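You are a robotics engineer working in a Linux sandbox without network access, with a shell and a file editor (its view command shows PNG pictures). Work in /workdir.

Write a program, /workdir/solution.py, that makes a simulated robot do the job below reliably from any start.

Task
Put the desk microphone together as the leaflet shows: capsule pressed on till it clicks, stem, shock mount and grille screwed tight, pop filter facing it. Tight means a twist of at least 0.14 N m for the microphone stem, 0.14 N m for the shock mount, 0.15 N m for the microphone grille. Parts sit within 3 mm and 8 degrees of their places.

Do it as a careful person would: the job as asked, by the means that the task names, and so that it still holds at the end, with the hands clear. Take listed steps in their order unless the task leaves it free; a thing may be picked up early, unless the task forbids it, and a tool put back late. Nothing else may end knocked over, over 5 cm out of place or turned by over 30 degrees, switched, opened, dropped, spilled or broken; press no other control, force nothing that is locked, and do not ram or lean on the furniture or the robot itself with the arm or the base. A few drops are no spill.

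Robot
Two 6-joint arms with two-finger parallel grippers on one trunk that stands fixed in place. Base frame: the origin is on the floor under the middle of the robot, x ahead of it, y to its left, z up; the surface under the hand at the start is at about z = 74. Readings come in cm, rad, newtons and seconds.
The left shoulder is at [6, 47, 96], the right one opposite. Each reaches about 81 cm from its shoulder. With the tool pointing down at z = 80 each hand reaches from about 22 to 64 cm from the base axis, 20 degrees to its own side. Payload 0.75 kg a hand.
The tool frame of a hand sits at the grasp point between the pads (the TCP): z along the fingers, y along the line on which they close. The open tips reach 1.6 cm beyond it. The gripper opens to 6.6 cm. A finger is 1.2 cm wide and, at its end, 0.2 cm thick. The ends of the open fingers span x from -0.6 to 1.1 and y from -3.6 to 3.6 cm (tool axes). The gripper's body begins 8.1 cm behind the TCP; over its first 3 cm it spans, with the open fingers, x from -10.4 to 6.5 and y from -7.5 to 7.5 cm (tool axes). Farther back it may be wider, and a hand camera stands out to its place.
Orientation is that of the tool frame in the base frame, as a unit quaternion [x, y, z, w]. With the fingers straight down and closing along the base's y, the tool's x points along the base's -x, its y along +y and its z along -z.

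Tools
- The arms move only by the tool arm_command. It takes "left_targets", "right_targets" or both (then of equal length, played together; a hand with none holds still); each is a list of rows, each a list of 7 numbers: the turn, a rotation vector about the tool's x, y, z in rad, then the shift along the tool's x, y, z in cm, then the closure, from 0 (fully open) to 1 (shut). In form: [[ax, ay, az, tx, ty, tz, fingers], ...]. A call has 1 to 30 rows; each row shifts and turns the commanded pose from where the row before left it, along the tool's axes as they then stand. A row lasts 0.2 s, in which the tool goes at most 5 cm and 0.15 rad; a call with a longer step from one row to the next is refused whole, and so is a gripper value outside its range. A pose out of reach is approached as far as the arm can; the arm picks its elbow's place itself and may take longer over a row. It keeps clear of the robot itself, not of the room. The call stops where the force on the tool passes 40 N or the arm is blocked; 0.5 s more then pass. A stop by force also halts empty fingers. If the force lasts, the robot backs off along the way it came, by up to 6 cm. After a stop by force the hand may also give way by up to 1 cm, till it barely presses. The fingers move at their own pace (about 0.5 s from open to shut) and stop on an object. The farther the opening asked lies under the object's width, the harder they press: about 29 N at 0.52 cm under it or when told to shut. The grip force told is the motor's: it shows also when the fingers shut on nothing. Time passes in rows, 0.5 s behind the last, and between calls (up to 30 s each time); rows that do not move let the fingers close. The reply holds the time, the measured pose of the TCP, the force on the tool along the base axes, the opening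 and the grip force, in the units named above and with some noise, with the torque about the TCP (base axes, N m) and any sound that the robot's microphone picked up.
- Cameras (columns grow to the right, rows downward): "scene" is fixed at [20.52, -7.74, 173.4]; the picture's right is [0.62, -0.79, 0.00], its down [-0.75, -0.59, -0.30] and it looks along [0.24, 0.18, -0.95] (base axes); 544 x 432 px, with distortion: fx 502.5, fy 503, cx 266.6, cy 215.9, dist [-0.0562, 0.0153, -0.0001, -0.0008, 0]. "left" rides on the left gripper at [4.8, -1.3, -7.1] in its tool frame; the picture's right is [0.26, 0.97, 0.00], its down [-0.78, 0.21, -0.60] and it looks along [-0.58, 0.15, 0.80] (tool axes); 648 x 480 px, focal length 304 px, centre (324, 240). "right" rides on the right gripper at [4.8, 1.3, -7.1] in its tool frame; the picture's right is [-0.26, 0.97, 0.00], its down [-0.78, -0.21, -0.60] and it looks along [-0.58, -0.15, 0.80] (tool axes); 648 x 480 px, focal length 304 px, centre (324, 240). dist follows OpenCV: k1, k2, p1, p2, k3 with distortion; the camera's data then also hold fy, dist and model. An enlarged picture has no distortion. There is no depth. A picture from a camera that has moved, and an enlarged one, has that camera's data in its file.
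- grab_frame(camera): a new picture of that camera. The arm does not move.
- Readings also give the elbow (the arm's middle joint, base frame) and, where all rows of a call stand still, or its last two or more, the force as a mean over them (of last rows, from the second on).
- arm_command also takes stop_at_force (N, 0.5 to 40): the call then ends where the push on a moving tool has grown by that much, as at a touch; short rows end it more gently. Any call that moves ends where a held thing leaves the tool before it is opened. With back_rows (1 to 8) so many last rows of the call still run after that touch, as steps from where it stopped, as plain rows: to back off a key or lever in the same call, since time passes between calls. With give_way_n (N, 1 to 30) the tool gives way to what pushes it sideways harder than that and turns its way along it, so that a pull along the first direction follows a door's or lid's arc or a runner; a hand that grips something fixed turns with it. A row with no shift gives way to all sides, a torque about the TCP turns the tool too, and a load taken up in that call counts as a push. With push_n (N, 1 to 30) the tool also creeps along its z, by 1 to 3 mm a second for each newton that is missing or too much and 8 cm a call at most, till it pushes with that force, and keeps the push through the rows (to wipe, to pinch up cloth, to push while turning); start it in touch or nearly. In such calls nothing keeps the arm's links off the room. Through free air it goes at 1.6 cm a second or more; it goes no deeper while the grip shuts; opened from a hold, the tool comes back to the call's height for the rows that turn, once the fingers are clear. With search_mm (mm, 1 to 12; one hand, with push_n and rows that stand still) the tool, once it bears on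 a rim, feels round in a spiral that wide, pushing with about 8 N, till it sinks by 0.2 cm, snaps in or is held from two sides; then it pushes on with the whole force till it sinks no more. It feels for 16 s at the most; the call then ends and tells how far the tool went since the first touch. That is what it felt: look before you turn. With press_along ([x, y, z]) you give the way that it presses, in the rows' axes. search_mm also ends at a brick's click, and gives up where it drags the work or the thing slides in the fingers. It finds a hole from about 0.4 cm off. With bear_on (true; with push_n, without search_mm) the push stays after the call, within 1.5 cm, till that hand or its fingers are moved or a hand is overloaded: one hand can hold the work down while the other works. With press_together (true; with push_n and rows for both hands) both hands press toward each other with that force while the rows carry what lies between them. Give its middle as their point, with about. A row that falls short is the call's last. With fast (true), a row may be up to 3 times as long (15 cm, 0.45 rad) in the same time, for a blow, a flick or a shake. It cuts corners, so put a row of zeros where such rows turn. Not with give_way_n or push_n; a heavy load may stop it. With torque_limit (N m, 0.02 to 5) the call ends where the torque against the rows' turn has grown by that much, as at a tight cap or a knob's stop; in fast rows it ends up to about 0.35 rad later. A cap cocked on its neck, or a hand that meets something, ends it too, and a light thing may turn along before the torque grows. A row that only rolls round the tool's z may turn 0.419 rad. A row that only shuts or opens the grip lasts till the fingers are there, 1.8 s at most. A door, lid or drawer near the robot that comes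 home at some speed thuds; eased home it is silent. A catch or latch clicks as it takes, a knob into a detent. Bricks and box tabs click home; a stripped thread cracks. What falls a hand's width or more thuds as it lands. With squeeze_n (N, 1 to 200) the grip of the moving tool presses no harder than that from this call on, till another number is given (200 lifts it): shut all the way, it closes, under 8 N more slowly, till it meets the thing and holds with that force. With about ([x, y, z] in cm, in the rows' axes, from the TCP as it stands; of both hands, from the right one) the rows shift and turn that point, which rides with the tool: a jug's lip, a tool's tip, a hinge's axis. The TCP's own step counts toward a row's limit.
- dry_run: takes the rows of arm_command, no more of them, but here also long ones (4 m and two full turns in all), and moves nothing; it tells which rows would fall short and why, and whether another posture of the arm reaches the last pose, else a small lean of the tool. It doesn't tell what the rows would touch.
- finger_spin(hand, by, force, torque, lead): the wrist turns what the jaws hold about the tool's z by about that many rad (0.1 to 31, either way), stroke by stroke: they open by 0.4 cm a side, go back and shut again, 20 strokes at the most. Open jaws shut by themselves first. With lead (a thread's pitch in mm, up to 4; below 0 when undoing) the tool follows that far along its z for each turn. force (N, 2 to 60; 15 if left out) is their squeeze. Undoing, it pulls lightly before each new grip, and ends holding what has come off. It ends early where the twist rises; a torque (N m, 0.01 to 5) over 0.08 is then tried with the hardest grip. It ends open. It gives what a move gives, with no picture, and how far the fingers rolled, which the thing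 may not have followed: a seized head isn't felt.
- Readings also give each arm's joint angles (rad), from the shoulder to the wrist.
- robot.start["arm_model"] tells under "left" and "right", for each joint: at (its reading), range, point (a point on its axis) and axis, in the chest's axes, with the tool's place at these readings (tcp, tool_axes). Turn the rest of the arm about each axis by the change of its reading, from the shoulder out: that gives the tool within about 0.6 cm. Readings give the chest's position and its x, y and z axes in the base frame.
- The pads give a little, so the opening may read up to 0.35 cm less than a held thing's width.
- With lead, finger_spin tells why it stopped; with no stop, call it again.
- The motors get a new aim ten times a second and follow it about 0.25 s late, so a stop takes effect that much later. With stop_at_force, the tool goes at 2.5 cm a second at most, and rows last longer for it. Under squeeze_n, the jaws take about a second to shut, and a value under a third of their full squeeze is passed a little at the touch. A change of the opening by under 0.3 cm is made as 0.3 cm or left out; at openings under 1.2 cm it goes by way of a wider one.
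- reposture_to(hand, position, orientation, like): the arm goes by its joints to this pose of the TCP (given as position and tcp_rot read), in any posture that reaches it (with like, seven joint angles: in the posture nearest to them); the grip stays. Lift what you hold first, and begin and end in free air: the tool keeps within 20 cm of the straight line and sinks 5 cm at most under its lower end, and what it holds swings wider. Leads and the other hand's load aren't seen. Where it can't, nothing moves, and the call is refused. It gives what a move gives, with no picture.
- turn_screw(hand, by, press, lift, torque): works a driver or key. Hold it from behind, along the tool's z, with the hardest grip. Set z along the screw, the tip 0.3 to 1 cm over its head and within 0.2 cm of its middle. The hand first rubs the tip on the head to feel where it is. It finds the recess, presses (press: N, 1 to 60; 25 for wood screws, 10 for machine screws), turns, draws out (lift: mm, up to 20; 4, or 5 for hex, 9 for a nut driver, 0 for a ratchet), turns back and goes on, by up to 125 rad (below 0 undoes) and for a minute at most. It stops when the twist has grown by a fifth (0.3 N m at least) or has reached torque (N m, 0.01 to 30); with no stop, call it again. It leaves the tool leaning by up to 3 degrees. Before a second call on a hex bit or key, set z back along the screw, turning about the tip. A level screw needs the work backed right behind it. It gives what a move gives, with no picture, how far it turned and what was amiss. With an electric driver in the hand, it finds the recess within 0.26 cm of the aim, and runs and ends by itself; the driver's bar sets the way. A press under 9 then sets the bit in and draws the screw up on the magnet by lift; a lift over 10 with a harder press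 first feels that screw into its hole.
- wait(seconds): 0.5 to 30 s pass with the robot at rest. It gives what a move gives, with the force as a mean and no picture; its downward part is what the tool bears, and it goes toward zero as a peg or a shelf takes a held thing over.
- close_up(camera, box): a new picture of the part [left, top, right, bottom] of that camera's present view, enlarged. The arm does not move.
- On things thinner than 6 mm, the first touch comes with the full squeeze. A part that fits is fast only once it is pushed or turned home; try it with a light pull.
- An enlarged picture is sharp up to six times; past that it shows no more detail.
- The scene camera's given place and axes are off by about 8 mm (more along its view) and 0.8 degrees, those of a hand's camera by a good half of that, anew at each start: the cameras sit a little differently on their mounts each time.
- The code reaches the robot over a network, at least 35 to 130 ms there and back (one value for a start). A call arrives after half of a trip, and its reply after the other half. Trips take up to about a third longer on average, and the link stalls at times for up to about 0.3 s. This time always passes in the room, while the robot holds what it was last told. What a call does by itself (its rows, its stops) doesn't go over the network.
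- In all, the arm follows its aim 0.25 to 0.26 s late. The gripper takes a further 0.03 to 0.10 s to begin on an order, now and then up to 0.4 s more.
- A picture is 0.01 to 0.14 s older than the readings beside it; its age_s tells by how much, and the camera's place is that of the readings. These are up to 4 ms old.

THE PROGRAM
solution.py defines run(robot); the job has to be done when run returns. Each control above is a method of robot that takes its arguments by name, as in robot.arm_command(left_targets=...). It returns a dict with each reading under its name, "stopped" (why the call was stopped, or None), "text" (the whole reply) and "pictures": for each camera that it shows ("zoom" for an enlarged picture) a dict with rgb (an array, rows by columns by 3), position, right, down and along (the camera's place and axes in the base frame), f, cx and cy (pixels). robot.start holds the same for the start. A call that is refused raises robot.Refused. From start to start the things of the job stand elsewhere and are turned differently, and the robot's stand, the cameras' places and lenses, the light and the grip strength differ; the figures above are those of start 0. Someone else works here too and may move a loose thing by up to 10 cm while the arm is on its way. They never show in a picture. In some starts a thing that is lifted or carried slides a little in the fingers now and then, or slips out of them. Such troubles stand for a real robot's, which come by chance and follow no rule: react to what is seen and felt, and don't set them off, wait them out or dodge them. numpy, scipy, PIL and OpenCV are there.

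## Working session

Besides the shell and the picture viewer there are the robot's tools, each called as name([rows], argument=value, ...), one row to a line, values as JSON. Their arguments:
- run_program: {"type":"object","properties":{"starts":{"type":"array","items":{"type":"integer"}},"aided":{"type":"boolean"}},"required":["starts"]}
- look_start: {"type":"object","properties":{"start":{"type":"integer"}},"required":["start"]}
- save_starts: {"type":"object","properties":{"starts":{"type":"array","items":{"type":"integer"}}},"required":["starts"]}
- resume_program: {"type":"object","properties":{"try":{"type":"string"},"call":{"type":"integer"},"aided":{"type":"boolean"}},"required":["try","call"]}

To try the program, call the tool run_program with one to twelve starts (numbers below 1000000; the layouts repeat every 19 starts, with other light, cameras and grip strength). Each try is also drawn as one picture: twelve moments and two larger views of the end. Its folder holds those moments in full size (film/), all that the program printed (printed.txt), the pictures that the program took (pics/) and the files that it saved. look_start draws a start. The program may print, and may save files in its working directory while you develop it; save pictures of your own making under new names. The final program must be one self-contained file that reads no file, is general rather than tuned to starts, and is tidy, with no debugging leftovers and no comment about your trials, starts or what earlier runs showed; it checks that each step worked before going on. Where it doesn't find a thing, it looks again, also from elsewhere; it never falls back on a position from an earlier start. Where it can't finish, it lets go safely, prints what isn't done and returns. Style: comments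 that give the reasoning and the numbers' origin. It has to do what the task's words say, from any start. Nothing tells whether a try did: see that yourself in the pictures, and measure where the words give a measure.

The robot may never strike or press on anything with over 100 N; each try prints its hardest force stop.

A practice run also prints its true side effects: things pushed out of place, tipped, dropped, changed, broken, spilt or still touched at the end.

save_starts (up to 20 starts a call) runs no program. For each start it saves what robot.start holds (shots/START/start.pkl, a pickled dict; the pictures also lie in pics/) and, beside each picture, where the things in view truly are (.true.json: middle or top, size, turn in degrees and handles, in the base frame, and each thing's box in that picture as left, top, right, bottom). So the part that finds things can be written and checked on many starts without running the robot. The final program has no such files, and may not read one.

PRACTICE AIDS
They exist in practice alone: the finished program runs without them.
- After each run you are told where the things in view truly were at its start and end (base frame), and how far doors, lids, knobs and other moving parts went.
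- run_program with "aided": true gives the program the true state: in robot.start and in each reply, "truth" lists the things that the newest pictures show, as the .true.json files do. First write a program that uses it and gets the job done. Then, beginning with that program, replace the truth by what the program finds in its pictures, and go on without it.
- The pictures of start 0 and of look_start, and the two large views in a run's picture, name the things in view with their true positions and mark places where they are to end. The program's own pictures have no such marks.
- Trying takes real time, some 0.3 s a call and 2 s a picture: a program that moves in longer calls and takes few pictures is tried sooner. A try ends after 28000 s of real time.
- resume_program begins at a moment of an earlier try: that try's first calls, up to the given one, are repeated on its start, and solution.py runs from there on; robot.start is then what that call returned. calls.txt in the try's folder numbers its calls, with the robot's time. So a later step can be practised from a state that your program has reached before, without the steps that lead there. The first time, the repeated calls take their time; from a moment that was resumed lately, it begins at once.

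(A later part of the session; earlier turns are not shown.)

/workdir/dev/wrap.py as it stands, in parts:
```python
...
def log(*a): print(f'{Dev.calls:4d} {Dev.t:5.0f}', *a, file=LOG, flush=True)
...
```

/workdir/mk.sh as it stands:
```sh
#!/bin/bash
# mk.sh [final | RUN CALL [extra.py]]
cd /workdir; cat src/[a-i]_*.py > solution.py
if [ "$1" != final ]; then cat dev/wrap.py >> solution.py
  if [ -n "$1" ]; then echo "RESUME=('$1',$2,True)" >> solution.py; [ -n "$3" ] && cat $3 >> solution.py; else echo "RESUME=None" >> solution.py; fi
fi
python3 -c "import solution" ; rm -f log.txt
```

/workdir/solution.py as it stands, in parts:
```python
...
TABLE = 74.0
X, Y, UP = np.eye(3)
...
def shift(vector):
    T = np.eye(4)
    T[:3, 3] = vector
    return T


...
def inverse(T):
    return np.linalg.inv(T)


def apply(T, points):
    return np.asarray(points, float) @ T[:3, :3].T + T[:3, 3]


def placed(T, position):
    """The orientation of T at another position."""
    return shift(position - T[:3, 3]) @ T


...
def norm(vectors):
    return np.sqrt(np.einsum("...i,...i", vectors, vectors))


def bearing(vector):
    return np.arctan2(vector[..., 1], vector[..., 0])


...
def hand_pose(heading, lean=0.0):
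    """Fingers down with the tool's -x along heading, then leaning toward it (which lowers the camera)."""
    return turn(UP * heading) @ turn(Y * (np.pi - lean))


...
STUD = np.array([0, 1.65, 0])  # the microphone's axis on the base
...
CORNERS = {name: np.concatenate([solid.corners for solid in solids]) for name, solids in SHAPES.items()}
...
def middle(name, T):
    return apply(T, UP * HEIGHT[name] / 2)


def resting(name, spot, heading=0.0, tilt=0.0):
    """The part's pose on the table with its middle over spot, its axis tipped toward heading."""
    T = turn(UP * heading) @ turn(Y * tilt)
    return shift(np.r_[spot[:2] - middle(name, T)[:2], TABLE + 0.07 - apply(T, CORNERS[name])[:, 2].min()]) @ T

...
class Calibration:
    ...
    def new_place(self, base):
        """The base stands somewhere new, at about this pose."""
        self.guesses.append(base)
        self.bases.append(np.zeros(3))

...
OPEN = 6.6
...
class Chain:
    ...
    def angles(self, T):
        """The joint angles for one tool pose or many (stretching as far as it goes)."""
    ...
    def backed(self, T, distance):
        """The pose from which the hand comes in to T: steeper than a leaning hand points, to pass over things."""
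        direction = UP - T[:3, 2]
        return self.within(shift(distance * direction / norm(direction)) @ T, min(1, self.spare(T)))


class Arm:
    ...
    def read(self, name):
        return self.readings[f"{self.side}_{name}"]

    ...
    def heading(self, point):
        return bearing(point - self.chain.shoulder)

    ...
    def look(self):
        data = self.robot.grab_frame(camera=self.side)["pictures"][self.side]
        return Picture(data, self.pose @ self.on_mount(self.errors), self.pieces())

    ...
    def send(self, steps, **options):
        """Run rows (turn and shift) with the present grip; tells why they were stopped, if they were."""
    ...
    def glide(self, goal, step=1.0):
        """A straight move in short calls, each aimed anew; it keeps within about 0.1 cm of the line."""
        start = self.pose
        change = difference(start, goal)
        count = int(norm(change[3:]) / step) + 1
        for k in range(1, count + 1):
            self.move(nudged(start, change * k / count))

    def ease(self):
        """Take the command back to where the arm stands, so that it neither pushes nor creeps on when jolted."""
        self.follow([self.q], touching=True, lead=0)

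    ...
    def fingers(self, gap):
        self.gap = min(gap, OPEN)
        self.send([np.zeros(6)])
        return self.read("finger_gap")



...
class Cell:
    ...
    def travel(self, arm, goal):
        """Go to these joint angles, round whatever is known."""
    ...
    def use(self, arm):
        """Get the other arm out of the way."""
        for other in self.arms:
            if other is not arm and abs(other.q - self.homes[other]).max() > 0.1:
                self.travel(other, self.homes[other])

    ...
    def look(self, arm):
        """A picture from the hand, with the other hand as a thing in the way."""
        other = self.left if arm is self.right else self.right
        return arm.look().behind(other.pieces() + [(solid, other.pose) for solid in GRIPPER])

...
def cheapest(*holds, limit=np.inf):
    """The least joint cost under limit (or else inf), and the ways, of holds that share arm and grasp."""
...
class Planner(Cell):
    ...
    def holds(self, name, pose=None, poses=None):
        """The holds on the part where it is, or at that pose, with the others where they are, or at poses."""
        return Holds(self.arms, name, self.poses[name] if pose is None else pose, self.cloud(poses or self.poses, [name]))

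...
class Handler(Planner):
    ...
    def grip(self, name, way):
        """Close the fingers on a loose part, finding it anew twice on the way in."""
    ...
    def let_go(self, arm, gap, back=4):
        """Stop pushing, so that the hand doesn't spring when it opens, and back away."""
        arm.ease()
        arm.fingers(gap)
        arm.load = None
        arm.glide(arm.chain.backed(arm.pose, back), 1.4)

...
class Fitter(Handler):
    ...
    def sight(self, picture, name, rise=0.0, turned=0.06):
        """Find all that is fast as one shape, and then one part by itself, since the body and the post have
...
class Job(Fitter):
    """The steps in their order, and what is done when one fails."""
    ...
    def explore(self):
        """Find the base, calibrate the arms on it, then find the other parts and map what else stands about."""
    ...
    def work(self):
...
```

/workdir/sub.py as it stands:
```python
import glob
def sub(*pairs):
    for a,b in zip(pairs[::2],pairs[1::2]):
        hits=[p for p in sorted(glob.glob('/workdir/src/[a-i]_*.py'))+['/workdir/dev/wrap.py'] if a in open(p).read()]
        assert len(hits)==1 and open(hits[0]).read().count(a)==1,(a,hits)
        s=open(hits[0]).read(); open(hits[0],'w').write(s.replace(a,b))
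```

View /workdir/runs/054_start6/film.png

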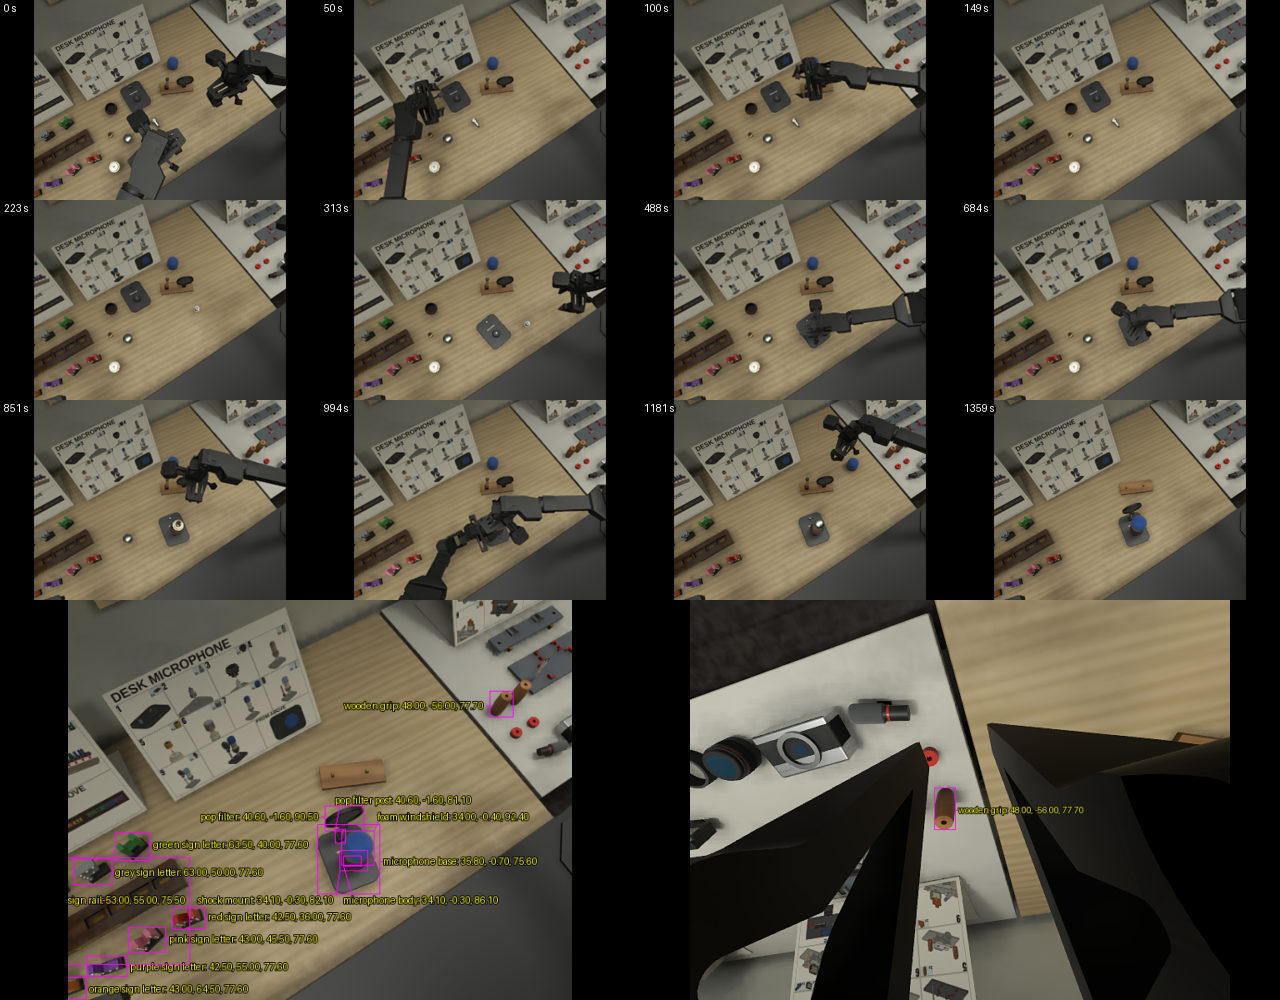

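```bash
cd /workdir; sed -n '/grip grille/,$p' runs/054_start6/log.txt | grep -v CHECKPOINT | sed 's/ tilt 0 pic.*//; s/  */ /g' | cut -c1-190
```

```text
 537 874 GRIP grille l lean10 c0.1 at[42.1 20.2 74. ] q[-0.6 0.6 1.8 0. 0.6 -0.1]
 542 889 find grille q0.92 d [ 0. -0. -0.] [-0.07 -0.02 -0.09] err [-0.52 0.83 -0.09]
 547 893 find grille q0.77 d [-0. -0. -0.] [-0.02 0.03 0. ] err [-0.54 0.86 -0.09]
 552 898 gap 4.07
 557 901 <genexpr> grille q0.74 d [-0.2 -0.3 -0. ] [ 0.22 -0.09 0.09] err [-0.55 0.82 -0.21]
 557 901 <genexpr> grille q0.76 d [-1.6 -2.6 -0. ] [ 0.31 -0.14 -0.07] err [-0.55 0.82 -0.37]
 557 901 INSERT grille l lean10 c0.4 at[34.1 0.3 89.4] q[-1. 0.6 1.1 0. 1.2 -0.1]
 561 910 <genexpr> grille q0.85 d [0. 0. 0.] [-0.02 0.02 0.08] err [-0.11 0.58 -0.11]
 561 910 <genexpr> grille q0.86 d [-0.7 -0.5 -0. ] [-0.02 -0.01 0.09] err [-0.13 0.59 -0.1 ]
 561 910 sight built q0.82 d [-0.3 0.2 0.2] [-0.05 -0.19 -0.08] err [-0.05 0.55 -0.08]
 561 910 sight body q0.88 d [0.3 0.3 0. ] [-0.04 0.04 -0.01] err [-0.05 0.59 -0.03]
 563 914 <genexpr> grille q0.85 d [-0.1 -0.1 0. ] [-0. -0.01 -0.01] err [-0.1 0.64 -0.17]
 563 914 <genexpr> grille q0.92 d [-1. -0.7 0. ] [-0.01 -0.03 0.01] err [-0.12 0.65 -0.15]
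 563 914 sight built q0.81 d [-0.3 0.2 -0. ] [-0.01 -0.04 -0.11] err [-0.05 0.52 -0.11]
 563 914 sight body q0.91 d [0.4 0.3 0. ] [-0.03 0.04 -0. ] err [-0.05 0.57 -0.06]
 570 922 tap [0.41 0.29] at [0.36 0.24 0.03] F [-0.8, 1.7, 5.1]
 575 926 tap [0. 0.] at [-0.02 0.04 -0.28] F [0.1, -1.1, 7.0]
 579 929 let go left grille [34.14 0.17 89.53] F [0.5, -1.7, 11.9]
 585 933 sight built q0.80 d [-0.2 0.2 -0. ] [ 0.04 -0.03 -0.06] err [-0.01 0.49 -0.06]
 585 933 sight grille q0.84 d [ 0.4 -0.2 0. ] [ 0.03 0.02 -0.15] err [ 0.05 0.55 -0.11]
 589 944 sight built q0.87 d [-0.6 -0.1 -0.6] [ 0.13 -0.42 -0.13] err [ 0.12 0.09 -0.13]
 589 944 sight body q0.86 d [-0.2 0. -0. ] [ 0.01 0.01 -0. ] err [ 0.08 0.23 -0.09]
 594 949 sight built q0.62 d [ 0. -0.1 0.1] [-0. 0.15 -0.06] err [ 0.11 0.23 -0.06]
 594 949 sight body q0.95 d [-0. 0.2 -0. ] [ 0.01 0.1 -0.04] err [ 0.09 0.32 -0.05]
 603 966 sight built q0.71 d [ 0.1 -0.1 0.4] [0.07 0.52 0.01] err [0.18 0.75 0.01]
 603 966 sight grille q0.84 d [-0.1 0.4 -0. ] [ 0.14 -0.04 -0.15] err [ 0.19 0.86 -0.04] tilt 1 pic 99
 613 987 stroke False end 0.06 roll 2.20 gap 4.03 [34.08 0.6 92.3 ] F [-1.9, -0.8, 0.6] []
 620 1005 stroke False end 0.02 roll 2.20 gap 3.96 [34.12 0.49 92.19] F [-1.4, 0.9, 0.1] []
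 627 1024 stroke False end 0.02 roll 2.20 gap 4.0 [34.03 0.57 92.28] F [-0.3, 2.0, 0.5] []
 634 1043 stroke False end 0.06 roll 2.20 gap 4.03 [34.05 0.53 92.19] F [-2.0, -1.5, 0.3] []
 655 1066 stroke True end 0.42 roll -0.67 gap 3.96 [34.07 0.21 92.23] F [1.9, 1.2, 0.7] [-0.24, 0.04, 0.2, 0.26, 0.26, 0.24, 0.21, 0.32, 0.28, 0.25, 0.28, 0.26, 0.29, 0.39, 0.42]
 655 1066 let go right None None F [1.9, 1.2, 0.7]
 661 1071 let go left None None F [-1.9, 3.0, 1.6]
 670 1077 sight built q0.72 d [-0. 0.2 -0.1] [-0.22 -0.09 -0.29] err [-0.13 0.76 -0.29]
 670 1077 GRIP foam r lean30 c0.9 at[ 64.2 -17.4 73.8] q[ 0.4 1. 1. 0.3 0.7 -0.6]
 676 1095 find foam q0.81 d [-0. -0. -0.] [-0. -0.08 0.05] err [ 0.04 0.93 -0.11]
 681 1099 find foam q0.84 d [ 0. -0. -0.] [ 0.03 -0.06 -0.05] err [ 0.07 0.87 -0.16]
 686 1104 STOP stopped in row 1 (right hand): the held thing left the tool; the commanded pose is now the measured one
 686 1104 gap 5.18
 691 1108 <genexpr> foam q0.68 d [ 0.4 -0.3 -0. ] [ 0.14 0.06 -0.27] err [ 0.41 1.13 -0.58] tilt 2 pic 103
 691 1108 <genexpr> foam q0.68 d [ 2.1 -2.1 0. ] [ 0.23 0.13 -0.44] err [ 0.41 1.12 -0.76] tilt 2 pic 103
 691 1108 INSERT foam r lean30 c0.9 at[34.1 0.4 89.3] q[ 1.1 0.4 1.5 -0.2 0.7 0.3]
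 696 1117 <genexpr> foam q0.62 d [ 0.4 -0.2 -0. ] [0.02 0.02 0.04] err [ 0.18 0.87 -0.55] tilt 1 pic 104
 696 1117 <genexpr> foam q0.68 d [ 2.1 -1.7 0. ] [0.01 0.05 0.21] err [ 0.09 0.81 -0.38] tilt 1 pic 104
 696 1117 sight built q0.00 d [0. 0. 0.] [0. 0. 0.] err [-0.13 0.76 0. ]
 696 1117 !! trouble: the microphone is not where it was
 696 1117 TROUBLE
 696 1117 PUT r lean30 c3.5 at[ 53. -35. 74.] q[ 0.5 0.7 1.6 -0.7 0.9 1.9]
 699 1127 <genexpr> foam q0.60 d [-0.2 -0.2 0. ] [-0.02 0.05 0.16] err [ 0.28 0.66 -0.25] tilt 1 pic 105
 699 1127 <genexpr> foam q0.66 d [-2.2 -1.3 0.1] [ 0.04 -0.01 0.16] err [ 0.29 0.7 -0.25] tilt 1 pic 105
 709 1136 let go right foam [ 53.06 -34.95 72.73] F [-0.6, -0.8, 3.4]
 715 1140 find foam q0.83 d [-0.1 -0.1 0. ] [ 0.11 0.54 -0.14] err [ 0.11 0.94 -0.14]
 716 1142 let go right None None F [0.2, 0.1, -1.9]
 746 1180 poses base[36. 0.]:[-0.13 0.76 -0.29] board[ 53. -12.]:[ 0.02 1. -0.13] post[55. -8.]:[-0.13 1.01 -0.09] filter[ 51. -16.]:[-0.01 1.01 -0.13] stem[34. 0.]:None mount[34. 0.]:[-0.03
 746 1180 GRIP foam r lean10 c0.1 at[ 53.1 -34.5 73.9] q[ 0.3 0.6 1.6 -0. 0.7 0. ]
 749 1185 find foam q0.93 d [ 0. 0. -0.] [-0.07 -0.13 0.12] err [ 0.04 0.81 -0.02]
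 754 1189 find foam q0.96 d [ 0. -0.3 -0. ] [ 0.02 -0.01 0.02] err [ 0.04 0.79 -0.01]
 759 1194 STOP stopped in row 1 (right hand): the held thing left the tool; the commanded pose is now the measured one
 759 1194 gap 5.33
 764 1198 <genexpr> foam q0.45 d [-0.1 0.2 -0. ] [ 0.36 -0.03 -0.11] err [0.3 0.8 1.46] tilt 1 pic 124
 764 1198 <genexpr> foam q0.75 d [ 0.4 -1.4 0. ] [ 0.48 0.01 -1.86] err [ 0.34 0.82 -0.29] tilt 1 pic 124
 764 1198 INSERT foam r lean10 c0.5 at[34.1 0.4 89.3] q[ 1. 0.6 1.1 -0. 1.3 0.2]
 769 1209 <genexpr> foam q0.58 d [-0.4 0.3 0. ] [ 0.02 -0.02 0.01] err [ 0.06 0.7 -0.34] tilt 2 pic 125
 769 1209 <genexpr> foam q0.76 d [-1.7 1.5 0. ] [-0.06 -0.07 0.04] err [ 0.04 0.72 -0.32] tilt 2 pic 125
 769 1209 sight built q0.67 d [ 0.1 -0. -0. ] [-0.05 0. -0.06] err [-0.18 0.76 -0.06]
 769 1209 sight grille q0.75 d [ 0. -0. 0.] [-0.07 -0.01 -0. ] err [-0.18 0.6 -0.06]
 771 1212 <genexpr> foam q0.62 d [ 0.2 -0.2 -0. ] [ 0.01 0.01 -0.07] err [ 0.12 0.83 -0.46] tilt 3 pic 126
 771 1212 <genexpr> foam q0.74 d [-1.5 1.3 0. ] [-0.11 -0.14 -0.02] err [ 0.06 0.77 -0.4 ] tilt 3 pic 126
 771 1212 sight built q0.78 d [0.1 0.2 0.2] [-0.06 0.02 0.01] err [-0.24 0.77 0.01]
 771 1212 sight grille q0.64 d [-0. -0. 0.] [-0.01 -0.01 -0. ] err [-0.13 0.64 0.02]
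 784 1226 let go right foam [34.08 0.34 89.07] F [1.6, 1.5, 8.4]
 790 1230 sight built q0.77 d [ 0.2 0. -0.3] [ 0.03 -0.04 -0.12] err [-0.21 0.73 -0.12]
 790 1230 sight foam q0.91 d [ 0.1 -0.3 -0. ] [-0.04 -0.05 -0. ] err [-0.08 0.62 -0.12]
 794 1236 sight built q0.89 d [-0. -0.3 0.4] [ 0.04 0.07 -0.02] err [-0.18 0.8 -0.02]
 794 1236 sight foam q0.88 d [0.4 0.2 0. ] [ 0.04 -0.08 -0.05] err [-0.03 0.68 0.02]
 811 1253 GRIP post r lean30 c1.1 at[54.6 -7.7 75.1] q[ 0.7 0.8 1.2 -0.3 0.7 0.5]
 814 1259 find post q0.89 d [ 0.1 -0.1 0.6] [ 0.1 -0.13 -0.11] err [-0.05 0.86 -0.19]
 820 1264 find post q0.89 d [0. 0.1 0.1] [-0.09 -0.03 0.02] err [-0.13 0.83 -0.17]
 825 1268 gap 1.26
 830 1272 <genexpr> post q0.81 d [-0.4 0.4 -0. ] [-0.33 -0.21 -0.21] err [-0.12 0.85 -0.2 ] tilt 1 pic 131
 830 1272 <genexpr> post q0.88 d [-1. 2.1 0. ] [-0.52 -0.27 0.06] err [-0.13 0.85 0.07] tilt 1 pic 131
 830 1272 INSERT post r lean30 c1.7 at[40.5 -0.8 75.3] q[ 0.8 0.9 1. 0.5 1.3 -1.6]
 834 1280 <genexpr> post q0.81 d [-0.1 -0.2 0. ] [ 0.04 0. -0.01] err [ 0.07 0.71 -0.09] tilt 1 pic 132
 834 1280 <genexpr> post q0.79 d [-2. -1.5 0. ] [ 0.21 -0.27 -0.1 ] err [ 0.1 0.63 -0.18] tilt 1 pic 132
 834 1280 sight built q0.65 d [0.5 0.6 0.2] [ 0.07 0.07 -0.18] err [-0.09 0.85 -0.18]
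 836 1284 <genexpr> post q0.77 d [-0.1 -0.3 -0. ] [ 0.06 -0.06 0.03] err [ 0.07 0.66 -0.08] tilt 1 pic 133
 836 1284 <genexpr> post q0.80 d [-1.9 -1.4 -0. ] [ 0.15 -0.2 0.25] err [0.06 0.71 0.14] tilt 1 pic 133
 836 1284 sight built q0.74 d [ 0.5 0.5 -0.1] [-0.03 0. -0.18] err [-0.1 0.84 -0.18]
 841 1291 tap [0. 0.] at [ 0.08 -0.02 -0.98] F [-1.8, -1.7, -1.0]
 846 1295 let go right post [40.81 -0.62 75.17] F [2.1, -0.7, 10.8]
 852 1299 sight built q0.69 d [ 0.5 0.5 -0. ] [ 0. 0. -0.15] err [-0.08 0.83 -0.15]
 852 1299 sight post q0.86 d [ 0. -0.1 0. ] [-0.05 -0.03 0.01] err [ 0.02 0.81 -0.15]
 853 1303 GRIP filter r lean20 c0.4 at[ 51.2 -15.5 75.1] q[ 0.5 0.6 1.4 0.3 0.8 -0.8]
 856 1307 find filter q0.85 d [ 0.3 0.5 -0.2] [-0.06 -0.21 0.08] err [-0.12 0.57 -0.05]
 860 1310 find filter q0.81 d [-0. -0.2 -0.1] [ 0.02 -0.08 0.06] err [-0.11 0.5 0.02]
 865 1315 gap 0.67
 870 1318 <genexpr> filter q0.83 d [-0.2 0.2 -0. ] [-0. 0.05 -0.11] err [-0.01 0.72 0. ]
 870 1318 <genexpr> filter q0.85 d [-0.5 0.4 0. ] [-0. 0.04 -0.1 ] err [-0. 0.73 0.01]
 870 1318 INSERT filter r lean20 c0.3 at[40.7 -0.8 85.3] q[ 0.9 0.6 1.1 0.2 1.2 -0.6]
 874 1325 <genexpr> filter q0.86 d [-0.3 0.2 -0.1] [-0.02 -0.02 -0.04] err [-0.01 0.63 -0.11]
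 874 1325 <genexpr> filter q0.82 d [-0.8 0.2 -0. ] [-0.02 -0.05 -0.01] err [-0.01 0.64 -0.08]
 874 1325 sight built q0.80 d [0.4 0. 0.1] [-0.12 -0.03 -0.19] err [-0.2 0.79 -0.19]
 874 1325 sight post q0.00 d [0. 0. 0.] [0. 0. 0.] err [-0.09 0.81 -0.15]
 876 1330 <genexpr> filter q0.83 d [-0.2 0.1 -0.1] [-0.02 -0.03 -0.01] err [-0.07 0.62 -0.06]
 876 1330 <genexpr> filter q0.82 d [-0.9 0.2 -0.1] [-0.03 -0.07 0.03] err [-0.06 0.63 -0.02]
 876 1330 sight built q0.84 d [ 0.3 0.1 -0.1] [-0.02 -0.06 -0.19] err [-0.21 0.72 -0.19]
 876 1330 sight post q0.00 d [0. 0. 0.] [0. 0. 0.] err [-0.1 0.75 -0.15]
 882 1338 tap [0. 0.] at [-0.02 -0.06 -1.07] F [1.0, 0.4, 0.3]
 887 1342 let go right filter [40.51 -0.88 85.42] F [1.0, 2.0, 9.3]
 893 1347 sight built q0.85 d [0.4 0. 0.3] [ 0.02 0.08 -0.11] err [-0.19 0.79 -0.11]
 893 1347 sight filter q0.77 d [ 0.4 -0. -0.5] [-0.01 -0.05 -0.02] err [-0.08 0.68 -0.14]
 896 1359 END ['base', 'stem', 'mount', 'body', 'capsule', 'grille', 'foam', 'post', 'filter'] cpu 146 real 894 mem 509
```

```bash
cd /workdir; cat > lg.sh <<'E'
# lg.sh RUNDIR FROMCALL TOCALL [grep -v pattern] [width]
awk -v a=$2 -v b=$3 '$1+0>=a && $1+0<=b' runs/$1/log.txt | grep -av "CHECKPOINT\|TROUBLE${4:+\\|$4}" | sed 's/ tilt 0 pic.*//; s/ pic [0-9]*$//; s/  */ /g; s/^ *\([0-9]*\) [0-9]* /\1 /; s/\[ /[/g; s/ \]/]/g; s/<genexpr>/meas/' | cut -c1-${5:-200}
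E
sh lg.sh 054_start1 0 620 "meas\|genexpr" 330
```

```text
55 calibrated 20 rms 0.58 [2.1 -0.9 0.2 -4.1 2. -3.7] [1.4 -0.5 0.2 -3.7 -0.9 0.9] [0.11 -0.02 0.51]
70 poses base[43. -3.]:[0.11 -0.02 0.51] foam[42. -15.]:[0.33 0. 0.21] grille[42. 12.]:[0.04 -0. 0.03] capsule[55. -4.]:[0.35 0.22 0.02] stem[49. 15.]L:[-0.03 0.1 0.04] mount[68. 21.]:[0.01 0.32 0.06] body[63. -8.]:[0.19 0.2 -0.01] board[54. -21.]:[0.24 -0.03 0.31] post[53. -16.]:[0.12 -0.05 0.39] filter[55. -24.]:[0.28 -0.06 0.
70 site [33. -10. 74.5]
70 GRIP foam r lean0 c0.0 at[41.7 -15.4 74.2] q[0.7 0.7 1.5 0. 0.9 -0.1]
73 find foam q1.00 d [0.2 -0.2 -0.] [-0.2 -0.09 0.18] err [0.12 -0.1 0.39]
77 find foam q0.97 d [0.2 -0.2 0.] [0. -0.04 0.05] err [0.11 -0.14 0.44]
82 gap 5.27
87 PUT r lean0 c0.0 at[41. -26. 74.] q[0.5 0.5 1.8 0. 0.8 -0.2]
96 let go right foam [40.81 -26.02 72.77] F [-2.3, -1.1, 2.8]
102 find foam q0.95 d [0.2 -0.3 -0.] [-0.25 -0.04 0.36] err [0.13 -0.16 0.36]
103 GRIP stem l lean0 c2.3 at[48.6 15.5 75.6] q[-0.6 0.9 1.2 0. 1. -2.1]
108 find stem q0.80 d [0. -0. -1.] [-0.26 0.07 0.31] err [-0.25 0.17 0.35] tilt 100
112 find stem q0.82 d [0.1 0. 0.5] [-0.01 -0.09 0.14] err [-0.28 0.08 0.5] tilt 100
117 gap 2.6
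122 PUT l lean0 c1.8 at[29. 18.2 75.6] q[-0.9 0.5 2. -0. 0.7 0.7]
131 let go left stem [29.11 18.32 75.82] F [-3.8, 7.3, 16.6]
137 find stem q0.69 d [0.1 0. -1.5] [0.62 0.12 0.2] err [-0.14 -0. 0.32] tilt 97
138 GRIP base r lean10 c0.1 at[43.4 -2.9 74.5] q[0.9 0.9 1.2 -0. 1. 0.2]
143 find base q0.86 d [0.3 0.2 0.2] [-0.01 -0.06 0.01] err [0.11 -0.09 0.52]
147 find base q0.85 d [0.1 0. -0.1] [-0.02 0.02 -0.01] err [0.08 -0.07 0.51]
152 gap 0.71
155 let go right None None F [0.4, -7.7, 2.9]
163 find base q0.88 d [-0. -0.2 26.4] [0.15 0.9 -0.11] err [0.09 -0.13 0.41]
163 GRIP stem l lean-40 c4.5 at[29.6 18.4 75.8] q[-1.1 0.9 1.4 0.3 1.5 0.4]
168 find stem q0.59 d [-0. -0. 0.1] [-0.03 0.07 -0.02] err [-0.16 0.07 0.3] tilt 97
172 find stem q0.67 d [-0.1 -0. 0.5] [-0.02 -0.19 0.16] err [-0.17 -0.12 0.46] tilt 97
177 gap 1.78
182 INSERT stem l lean60 c3.9 at[33.6 -10.4 76.6] q[-1.4 1. 1.2 1.4 0.8 -2.]
186 sight built q0.83 d [-0.3 0.1 -0.3] [0.07 -0.02 0.62] err [0.16 -0.14 0.62]
188 sight built q0.86 d [-0.3 0.2 -0.] [-0.01 -0.02 0.64] err [0.15 -0.15 0.64]
195 tap [0.19 0.46] at [0.23 0.31 -0.09] F [-0.7, 4.4, 2.4]
201 tap [0. 0.] at [0.04 -0.14 -0.09] F [-1.3, 5.3, 3.9]
205 tap [0. 0.08] at [0.04 -0.04 -0.07] F [-0.7, 2.3, 1.4]
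212 tap [-0.08 0.12] at [-0. 0.03 -0.1] F [-0.4, 1.5, 5.4]
218 tap [-0.16 -0.08] at [-0.14 -0.18 -0.1] F [-1.7, 5.9, 6.1]
224 tap [-0.2 0.04] at [-0.3 0.01 -0.6] F [-2.0, 2.4, 5.5]
228 let go left stem [33.4 -10.39 77.24] F [-6.4, 14.0, 11.2]
234 sight built q0.80 d [-0.2 0.2 0.3] [0.08 -0.07 0.61] err [0.24 -0.11 0.61]
234 sight stem q0.65 d [0.2 -0.3 0.] [-0.11 0.04 0.02] err [0.11 -0.13 0.54]
241 sight built q0.91 d [0.4 -0.1 0.3] [-0.12 0.11 0.44] err [0.12 -0.01 0.44]
241 sight stem q0.73 d [-0.1 0.3 0.] [0.08 -0.01 0.19] err [0.19 -0.11 0.52]
251 stroke False end 0.05 roll 2.19 gap 2.6 [33.48 -10.45 78.68] F [0.1, -0.2, 1.4] []
258 stroke False end 0.01 roll 2.20 gap 2.44 [33.47 -10.42 78.77] F [1.3, 2.2, -0.8] []
263 !! trouble: the fingers have missed the stem
263 let go right None None F [1.0, -0.4, 0.2]
293 sight built q0.93 d [0.3 -0.4 0.3] [-0.17 -0.04 0.3] err [0.24 0.04 0.3]
293 sight stem q0.71 d [0.1 -0.2 0.] [-0.11 -0.04 -0.39] err [0.28 -0.04 0.05]
294 poses base[35. -10.]:[0.24 0.04 0.3] grille[42. 12.]:[0.04 -0. 0.03] capsule[55. -4.]:[0.35 0.22 0.02] mount[68. 21.]:[0.01 0.32 0.06] body[63. -8.]:[0.19 0.2 -0.01] board[54. -21.]:[0.24 -0.03 0.31] post[53. -16.]:[0.12 -0.05 0.39] filter[55. -24.]:[0.28 -0.06 0.29] foam[41. -26.]:[0.13 -0.16 0.36] stem[33. -10.]:[0.28 -0.0
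297 sight built q0.90 d [0.5 -0.1 0.3] [-0.05 -0.01 0.41] err [0.19 0.02 0.41]
297 sight stem q0.75 d [0.2 0.5 0.] [0.08 -0. 0.05] err [0.28 -0.1 0.46]
307 stroke False end 0.03 roll 2.20 gap 2.62 [33.25 -10.57 78.64] F [0.6, 0.6, 1.1] []
314 stroke False end 0.01 roll 2.20 gap 2.44 [33.29 -10.53 78.69] F [1.2, 2.6, 0.1] []
321 stroke False end -0.00 roll 2.20 gap 1.72 [33.63 -10.19 78.83] F [1.1, 0.9, -0.2] []
328 stroke False end 0.08 roll 2.19 gap 2.44 [33.14 -10.48 78.72] F [-4.1, -4.9, 1.8] []
333 !! trouble: the fingers have missed the stem
333 let go right None None F [5.4, 3.3, -0.5]
363 sight built q0.89 d [0.3 -0.3 -7.3] [-0.98 0.02 0.3] err [0.2 0.02 0.3]
363 sight stem q0.29 d [-0.1 -0.2 -0.] [-0.1 0.06 -0.02] err [1.17 -0.11 0.68]
364 poses base[34. -10.]:[0.2 0.02 0.3] grille[42. 12.]:[0.04 -0. 0.03] capsule[55. -4.]:[0.35 0.22 0.02] mount[68. 21.]:[0.01 0.32 0.06] body[63. -8.]:[0.19 0.2 -0.01] board[54. -21.]:[0.24 -0.03 0.31] post[53. -16.]:[0.12 -0.05 0.39] filter[55. -24.]:[0.28 -0.06 0.29] foam[41. -26.]:[0.13 -0.16 0.36] stem[73. 7.]L:[41.11 19.65
364 GRIP mount l lean40 c2.8 at[67.9 21. 74.1] q[-0.5 1.1 0.8 0.7 0.8 -1.2]
369 find mount q0.81 d [0.1 -0.7 0.] [-0.01 0.33 0.59] err [-0.03 0.64 0.65]
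373 find mount q0.77 d [-0. 0. -0.] [-0.04 -0.04 0.03] err [-0.08 0.6 0.68]
378 gap 5.67
383 PUT l lean40 c1.9 at[29. 7. 74.] q[-1.3 1. 1.2 0.5 1.6 -2.4]
391 let go left mount [29.09 7.07 74.39] F [-3.5, 4.7, 14.0]
397 find mount q0.76 d [-0.3 -0.1 -0.] [0.1 0.09 0.37] err [-0.11 -0. 0.37]
398 GRIP body r lean40 c2.2 at[62.8 -7.6 74.] q[0.7 1. 0.9 -0.4 0.6 0.7]
404 find body q0.86 d [-0. -0.2 -0.] [-0.04 -0.16 0.52] err [0.14 0.05 0.51]
408 find body q0.85 d [-0. -0.2 0.] [0.01 -0.02 -0.04] err [0.13 0.03 0.48]
413 gap 4.12
418 PUT r lean40 c1.9 at[47. -35. 74.] q[0.1 0.8 1.4 0.5 1.5 -2.5]
426 let go right body [46.92 -34.96 74.22] F [-6.2, -1.8, 11.3]
432 find body q0.91 d [0.2 -0.3 -0.] [-0.06 0.03 0.18] err [0.22 0.01 0.18]
433 GRIP capsule r lean30 c3.0 at[55. -4.3 74.] q[0.7 1. 1. -0.2 0.6 0.4]
437 find capsule q0.67 d [-0.1 0.1 -0.] [-0.15 -0.16 0.21] err [0.2 0.06 0.23]
441 find capsule q0.70 d [-0. 0.1 0.] [-0.09 0.01 0.16] err [0.11 0.07 0.39]
446 gap 1.99
451 PUT r lean30 c3.1 at[50. -5. 74.] q[0.9 0.9 1.2 -0.5 0.6 1.]
459 let go right capsule [50.03 -4.89 74.4] F [-1.8, -0.7, 8.5]
465 find capsule q0.66 d [0. 0.1 0.] [0.18 0.11 0.27] err [0.18 0.01 0.27]
466 GRIP grille l lean0 c0.0 at[41.7 11.9 74.] q[-0.8 0.8 1.4 -0. 1. -0.]
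472 find grille q0.83 d [0.1 -0. 0.] [-0.15 0.15 0.48] err [-0.11 0.14 0.51]
476 find grille q0.84 d [-0.2 0. 0.] [-0. 0.03 0.11] err [-0.11 0.17 0.62]
481 gap 4.01
486 PUT l lean0 c0.0 at[41. 13. 74.] q[-0.8 0.7 1.4 -0. 1. 0.]
493 let go left grille [41.11 12.92 74.47] F [-1.0, 2.1, 7.7]
499 find grille q0.65 d [0.1 -0.1 -0.] [0.05 -0.02 0.38] err [-0.15 0.18 0.38]
500 GRIP foam r lean0 c0.0 at[40.8 -26. 74.4] q[0.5 0.5 1.9 0. 0.8 0.]
505 find foam q1.00 d [0.1 -0. -0.] [-0. -0.01 -0.05] err [0.13 -0.17 0.31]
509 find foam q0.95 d [0.1 -0.1 -0.] [0.02 0.02 0.08] err [0.14 -0.15 0.39]
514 gap 5.29
519 PUT r lean0 c0.0 at[41. -23. 74.] q[0.6 0.6 1.8 0. 0.8 -0.4]
533 let go right foam [41.02 -23.01 72.64] F [-0.6, -0.4, 2.3]
539 find foam q0.95 d [0.3 -0.3 -0.] [-0.11 -0.01 0.35] err [0.17 -0.13 0.34]
540 !! trouble: the parts can't be laid out within reach
540 let go right None None F [-0.5, 1.4, -1.5]
568 poses base[34. -10.]:[0.2 0.02 0.3] board[54. -21.]:[0.24 -0.03 0.31] post[53. -16.]:[0.12 -0.05 0.39] filter[55. -24.]:[0.28 -0.06 0.29] stem[73. 7.]L:[41.11 19.65 -3.41] mount[29. 7.]:[-0.11 -0. 0.37] body[47. -35.]:[0.22 0.01 0.18] capsule[50. -5.]:[0.18 0.01 0.27] grille[41. 13.]:[-0.15 0.18 0.38] foam[41. -23.]:[0.17 -0
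568 GRIP capsule r lean20 c1.7 at[50.2 -4.9 74.3] q[0.8 0.9 1.1 0. 0.8 -0.]
571 find capsule q0.69 d [0.1 0. 0.] [-0.08 -0.03 0.16] err [0.1 -0.02 0.44]
575 find capsule q0.73 d [0. 0.1 0.] [-0.03 -0.02 -0.05] err [0.08 -0.04 0.38]
580 gap 1.97
585 PUT r lean20 c2.4 at[50. -5. 74.] q[0.8 0.9 1.1 0. 0.7 -0.]
592 let go right capsule [50.02 -4.94 74.4] F [-1.6, -3.0, 2.8]
598 find capsule q0.66 d [-0. 0.1 0.] [0.17 0.14 0.26] err [0.17 0.04 0.26]
599 GRIP grille l lean-0 c0.0 at[41. 13. 74.4] q[-0.8 0.7 1.4 0. 1. 0.]
605 find grille q0.13 d [0. -0. -0.] [-1.2 -1.52 0.02] err [3.14 3.76 0.4]
605 !! trouble: the grille is not where it was expected
605 let go left None None F [0.3, -0.6, 0.4]
```

```bash
cd /workdir; python3 - <<'E'
from sub import sub
sub('calibration.new_place(self.poses["base"])','calibration.new_place(levelled("base", self.poses["base"]))',
'''        base = resting("base", middle("base", self.poses["base"]), bearing(self.poses["base"][:, 0]))
''','''        base = levelled("base", self.poses["base"])
''','''    return shift(np.r_[spot[:2] - middle(name, T)[:2], TABLE + 0.07 - apply(T, CORNERS[name])[:, 2].min()]) @ T
''','''    return shift(np.r_[spot[:2] - middle(name, T)[:2], TABLE + 0.07 - apply(T, CORNERS[name])[:, 2].min()]) @ T


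def levelled(name, T):
    """The pose of a standing part, set exactly upright on the table."""
    return resting(name, middle(name, T), bearing(T[:, 0]))
''', "who = sys._getframe(1).f_code.co_name","who = sys._getframe(1).f_code.co_name.replace('<genexpr>','meas')")
E
cat > tmp/x.py <<'E'
def _work(j):
    arm=min(j.arms,key=lambda a:norm(a.chain.shoulder-j.poses['base'][:3,3])); j.use(arm); arm.fingers(2.4)
    def tool(x): 
        c=apply(j.poses['base'],STUD+UP*3.9); return placed(hand_pose(arm.heading(c)),c)@shift(-X*x)
    j.travel(arm,arm.chain.angles(arm.chain.backed(tool(0),5))); j.sight(j.look(arm),'base')
    for x in (0.5,0,-.2,-.4,-.6,-.8,-1,.9,1.1,1.3,1.5,1.7):
        arm.glide(tool(x)); arm.glide(tool(x)); arm.ease(); j.sight(j.look(arm),'base')
        loc=apply(inverse(arm.pose),apply(j.poses['base'],STUD+UP*3.0))
        arm.gap=0; arm.send([np.zeros(6)],squeeze_n=5); log('PADX',x,loc,'gap',arm.read('finger_gap'),arm.read('gripper_force'))
        arm.gap=2.4; arm.send([np.zeros(6)],squeeze_n=200)
    j.let_go(arm,OPEN,7)
    _,way=cheapest(j.holds('foam')); arm=way.arm
    j.close_on=lambda *a:None
    j.grip('foam',way)
    for g in (5.6,5.3,5.0,4.7,4.4,4.1):
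        arm.fingers(g); a=arm.read('finger_gap'),arm.read('gripper_force'),arm.readings['stopped'] is not None
        arm.send([np.zeros(6)]*3); log('FOAM',g,a,arm.read('finger_gap'),arm.read('gripper_force')); j.look(arm)
    arm.fingers(OPEN); j.look(arm)
Job.work=_work
def _p(j): j.explore(); j.work()
Job.persist=_p
E
./mk.sh; cat tmp/x.py >> solution.py; sh lg.sh 054_start1 1000 1560 "find\|stroke F\|poses\|tap\|sight built\|meas [smbcg]\|genexpr> [smbcg]\|gap" 170 | tail -48
```

```text
1090 sight stem q0.71 d [0.3 -0.2 -0.] [-0.03 -0.08 -0.] err [0.09 -0.18 0.4]
1092 sight stem q0.83 d [0.1 0. -0.] [-0.04 -0.11 -0.] err [0.09 -0.2 0.41]
1133 let go right mount [32.35 -10.22 80.82] F [-4.3, -6.7, 11.9]
1139 sight mount q0.76 d [0.2 -0.2 0.] [-0.05 -0.1 0.04] err [0.1 -0.2 0.37]
1143 sight mount q0.70 d [0.1 0.2 0.] [0.03 0.01 0.04] err [0.18 -0.07 0.33]
1202 let go right None None F [-1.3, 0.0, 0.6]
1209 GRIP body r lean0 c0.0 at[47.1 -35. 74.2] q[0.3 0.5 1.7 0. 0.9 0.]
1226 INSERT body r lean0 c0.0 at[32.2 -10.2 82.] q[1. 0.4 1.5 0. 1.2 -0.1]
1231 sight mount q0.68 d [0.1 0.1 0.] [-0.01 0. -0.01] err [0.09 -0.22 0.4]
1233 sight mount q0.62 d [-0. 0.1 0.] [-0.01 -0. -0.01] err [0.06 -0.27 0.41]
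1252 let go right body [32.32 -10.39 81.89] F [-3.7, -4.1, 17.1]
1258 sight body q0.83 d [-0.2 0.3 -0.] [-0.03 -0.09 -0.05] err [0.06 -0.24 0.41]
1259 GRIP capsule r lean10 c1.7 at[47.3 -4.8 74.2] q[0.8 1. 1. -0. 1. 0.]
1276 INSERT capsule r lean10 c1.6 at[32.3 -10.5 90.4] q[1. 0.3 1.6 -0.1 1.1 0.8]
1280 sight body q0.92 d [-0.2 0.4 -0.] [-0.05 -0.03 -0.] err [0.02 -0.25 0.4]
1282 sight body q0.90 d [-0.2 0.4 -0.] [-0.05 -0.03 -0.01] err [0.01 -0.22 0.41]
1297 let go right capsule [32.31 -10.27 90.46] F [-0.8, -0.8, 10.1]
1303 sight capsule q0.54 d [0. 0.2 0.] [0.01 -0.01 -0.] err [0.08 -0.25 0.19]
1307 sight capsule q0.78 d [-0.1 0. 0.] [-0.03 -0.04 0.01] err [0.08 -0.27 0.35]
1319 HEARD snap
1324 GRIP grille r lean30 c0.6 at[41.1 6.9 74.1] q[1. 1. 1.1 -0.2 0.6 0.4]
1341 INSERT grille r lean30 c1.1 at[32.3 -10.4 89.8] q[1. 0.1 2. -0.2 0.6 0.3]
1345 sight body q0.90 d [-0. 0.4 0.] [-0.06 -0.01 0.01] err [0.1 -0.24 0.37]
1347 sight body q0.90 d [0. 0.2 0.] [-0.04 -0. 0.01] err [0.09 -0.22 0.39]
1363 let go right grille [32.47 -10.1 89.99] F [-3.2, -3.6, 11.5]
1369 sight grille q0.90 d [0.2 0.2 0.] [-0.08 -0.07 -0.06] err [0.04 -0.23 0.34]
1375 sight body q0.81 d [-0.2 -0. -0.] [-0. -0.07 0.] err [0.1 -0.91 0.7]
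1380 sight body q0.95 d [0.7 -0. 0.] [-0. -0.01 0.03] err [0.07 -0.17 0.64]
1388 sight grille q0.82 d [0.2 0.1 0.] [0.06 -0.04 0.27] err [0.12 -0.2 0.41] tilt 2
1448 let go right None None F [-0.3, -2.1, -0.3]
1454 let go left None None F [-2.6, 3.3, 2.5]
1463 GRIP foam r lean0 c0.0 at[40.8 -23.1 74.4] q[0.6 0.5 1.8 0. 0.8 0.1]
1478 STOP stopped in row 1 (right hand): the held thing left the tool; the commanded pose is now the measured one
1483 meas foam q0.68 d [-0. 0. -0.] [0.14 0.06 -0.11] err [0.16 -0.06 0.19]
1483 meas foam q0.81 d [-1.5 2.5 0.] [0.2 0. -0.24] err [0.33 -0.05 0.05]
1483 INSERT foam r lean0 c0.4 at[32.3 -10.5 89.8] q[0.9 0.4 1.5 0. 1.3 -0.1]
1488 meas foam q0.69 d [-0.3 0.2 0.] [-0.16 -0.13 0.11] err [0.06 -0.31 0.29] tilt 2
1488 meas foam q0.79 d [0.1 -0.1 0.] [0. -0.07 -0.49] err [0.21 -0.27 -0.32] tilt 2
1488 sight grille q0.80 d [-0. 0. -0.] [0.01 0.04 0.] err [0.11 -0.17 0.15]
1491 meas foam q0.70 d [-0.3 0.1 -0.] [0. -0.01 -0.01] err [0.09 -0.29 0.32]
1491 meas foam q0.75 d [-0.2 0.1 0.] [0.13 0.01 -0.53] err [0.21 -0.27 -0.2]
1491 sight grille q0.82 d [-0. -0. 0.] [0. 0.01 0.] err [0.13 -0.17 0.04]
1499 STOP stopped in row 1 (right hand): the held thing left the tool; the commanded pose is now the measured one
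1504 let go right foam [32.73 -9.89 90.68] F [-1.8, -1.8, 35.9]
1510 sight foam q0.29 d [-0.3 -0.4 0.] [-0.09 0.07 0.01] err [-0.45 -1.32 -2.38] tilt 30
1510 !! trouble: the foam has not stayed on its seat
1510 let go right None None F [0.5, -0.4, -2.3]
1539 sight foam q0.20 d [-0.1 -0.1 0.] [-0.02 0.04 0.01] err [-0.36 -1.34 -2.38] tilt 30
```

run_program(starts=[1,4], aided=true)

```text
start 1: the program ran to its end; ended at 292 s after 161 calls; force stops 0; side effects: none; picture: runs/055_start1/film.png
truly, at the start (base frame, cm): microphone base middle [43.3, -2.9, 75.6], turned 86.0 degrees; microphone body middle [62.6, -7.8, 78.6], turned 104.0 degrees; foam windshield middle [41.4, -15.4, 76.8], turned -94.0 degrees; pop filter post middle [52.8, -16.1, 81.0], turned -76.0 degrees; pop filter middle [54.8, -24.3, 80.2], turned -76.0 degrees; microphone stem middle [48.9, 17.6, 75.2], turned 83.0 degrees; shock mount middle [67.9, 20.7, 76.2], turned -75.0 degrees; microphone capsule middle [54.7, -4.5, 74.9], turned -64.0 degrees; microphone grille middle [41.7, 11.9, 76.2], turned -143.0 degrees; peg board middle [54.0, -20.9, 75.2], turned -76.0 degrees; red sign letter middle [47.5, 26.0, 77.6], turned -98.0 degrees
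truly, at the end (base frame, cm): microphone base middle [43.2, -3.2, 75.6], turned 88.0 degrees; microphone body middle [62.6, -7.8, 78.6], turned 104.0 degrees; foam windshield middle [41.4, -15.4, 76.8], turned -94.0 degrees; pop filter post middle [52.8, -16.1, 81.0], turned -76.0 degrees; pop filter middle [54.8, -24.3, 80.2], turned -76.0 degrees; microphone stem middle [48.9, 17.6, 75.2], turned 83.0 degrees; shock mount middle [67.9, 20.7, 76.2], turned -75.0 degrees; microphone capsule middle [54.7, -4.5, 74.9], turned -64.0 degrees; microphone grille middle [41.7, 11.9, 76.2], turned -143.0 degrees; peg board middle [54.0, -20.9, 75.2], turned -76.0 degrees; red sign letter middle [47.5, 26.0, 77.6], turned -98.0 degrees; purple sign letter middle [47.5, 45.0, 77.6], turned -102.0 degrees; orange sign letter middle [48.0, 54.5, 77.6], turned 80.0 degrees; pink sign letter middle [48.0, 35.5, 77.6], turned -75.0 degrees; microphone leaflet middle [78.4, -13.7, 87.3], turned -95.0 degrees; sign rail middle [58.0, 45.0, 75.5], turned -90.0 degrees

start 4: the program ran to its end; ended at 426 s after 289 calls; force stops 0; side effects: none; picture: runs/055_start4/film.png
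truly, at the start (base frame, cm): microphone base middle [55.4, -5.2, 75.6], turned -95.0 degrees; microphone body middle [46.5, 9.6, 78.6], turned 46.0 degrees; foam windshield middle [41.4, -7.9, 76.8], turned 164.0 degrees; pop filter post middle [56.7, -17.4, 81.0], turned -91.0 degrees; pop filter middle [56.5, -25.9, 80.2], turned -91.0 degrees; microphone stem middle [40.7, -25.1, 75.2], turned -80.0 degrees; shock mount middle [60.2, 8.2, 76.2], turned 172.0 degrees; microphone capsule middle [50.1, -25.6, 74.9], turned 136.0 degrees; microphone grille middle [32.6, 4.1, 76.2], turned -2.0 degrees; red sign letter middle [42.5, 26.0, 77.6], turned -98.0 degrees; peg board middle [56.6, -22.4, 75.2], turned -91.0 degrees; pink sign letter middle [43.0, 35.5, 77.6], turned -75.0 degrees; green sign letter middle [63.5, 30.0, 77.6], turned 105.0 degrees; purple sign letter middle [42.5, 45.0, 77.6], turned -102.0 degrees
truly, at the end (base frame, cm): microphone base middle [55.4, -5.2, 75.6], turned -95.0 degrees; microphone body middle [46.5, 9.6, 78.6], turned 46.0 degrees; foam windshield middle [41.4, -7.9, 76.8], turned 164.0 degrees; pop filter post middle [56.7, -17.4, 81.0], turned -91.0 degrees; pop filter middle [56.5, -25.9, 80.2], turned -91.0 degrees; microphone stem middle [40.7, -25.1, 75.2], turned -80.0 degrees; shock mount middle [60.2, 8.2, 76.2], turned 172.0 degrees; microphone grille middle [32.6, 4.1, 76.2], turned -2.0 degrees; peg board middle [56.6, -22.4, 75.2], turned -91.0 degrees; microphone leaflet middle [80.2, -3.1, 87.3], turned -86.0 degrees; purple sign letter middle [42.5, 45.0, 77.6], turned -102.0 degrees; orange sign letter middle [43.0, 54.5, 77.6], turned 80.0 degrees; pink sign letter middle [43.0, 35.5, 77.6], turned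 -75.0 degrees; blue sign letter middle [42.5, 64.0, 77.6], turned -80.0 degrees; red sign letter middle [42.5, 26.0, 77.6], turned -98.0 degrees; sign rail middle [53.0, 45.0, 75.5], turned -90.0 degrees
```

```bash
cd /workdir; for d in runs/055*; do grep -a "PADX\|FOAM\|calib\|Error\|trouble" $d/log.txt | cut -c1-150; done
```

```text
  57   150 calibrated 20 rms 0.54 [ 2.  -0.3  0.1 -4.1  1.8 -4. ] [ 1.4  0.1  0.1 -3.6 -1.   0.9] [ 0.02 -0.03  0.  ]
  85   214 PADX 0.5 [ 0.34 -0.02  0.85] gap 0.73 20.3
  91   221 PADX 0 [0.05 0.14 1.01] gap 0.71 28.0
  97   227 PADX -0.2 [-0.29  0.08  0.83] gap 0.67 28.4
 103   234 PADX -0.4 [-0.47  0.07  0.83] gap 0.53 6.8
 109   240 PADX -0.6 [-0.63  0.09  0.83] gap 0.36 6.6
 115   247 PADX -0.8 [-0.84 -0.01  0.84] gap 0.0 0.6
 121   253 PADX -1 [-0.91 -0.03  0.92] gap 0.0 5.9
 128   259 PADX 0.9 [ 1.1  -0.04  0.85] gap 0.0 1.6
 134   265 PADX 1.1 [ 1.22 -0.07  0.85] gap 0.0 3.4
 140   272 PADX 1.3 [ 1.4  -0.09  0.86] gap 0.0 25.9
 146   278 PADX 1.5 [1.59 0.02 0.96] gap 0.0 5.8
 152   284 PADX 1.7 [1.72 0.12 0.86] gap 0.0 5.8
    P(open(f'state_{Dev.calls}.pkl', 'wb')).dump(job); job.robot = job.left.robot = job.right.robot = r; job.calibration.fingers = F
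AttributeError: Can't get local object '_work.<locals>.<lambda>'
  56   129 calibrated 20 rms 0.47 [-0.1  0.   0.1  0.7 -0.5 -2.3] [-0.4 -0.1  0.1  0.5 -0.4 -0.1] [ 0.36 -0.04  0.  ]
  92   207 PADX 0.5 [-5.77  0.14  0.35] gap 0.0 6.9
 108   224 PADX 0 [-5.94  0.04  0.22] gap 0.0 6.1
 124   242 PADX -0.2 [-5.88  0.03  0.38] gap 0.0 6.0
 140   259 PADX -0.4 [-5.97 -0.08  0.35] gap 0.0 6.5
 156   277 PADX -0.6 [-5.75  0.27  0.8 ] gap 0.0 6.4
 170   292 PADX -0.8 [-5.39 -0.06  2.22] gap 0.0 6.1
 184   308 PADX -1 [-5.2  -0.07  2.63] gap 0.0 6.3
 202   327 PADX 0.9 [-5.5   0.11  1.84] gap 0.0 6.8
 220   348 PADX 1.1 [-5.97  0.06  0.24] gap 0.0 6.6
 240   371 PADX 1.3 [-5.47 -0.09  1.83] gap 0.0 6.2
 260   394 PADX 1.5 [-5.4  0.1  2.1] gap 0.0 5.9
 280   417 PADX 1.7 [-5.34 -0.1   1.96] gap 0.0 6.2
    P(open(f'state_{Dev.calls}.pkl', 'wb')).dump(job); job.robot = job.left.robot = job.right.robot = r; job.calibration.fingers = F
AttributeError: Can't get local object '_work.<locals>.<lambda>'
```

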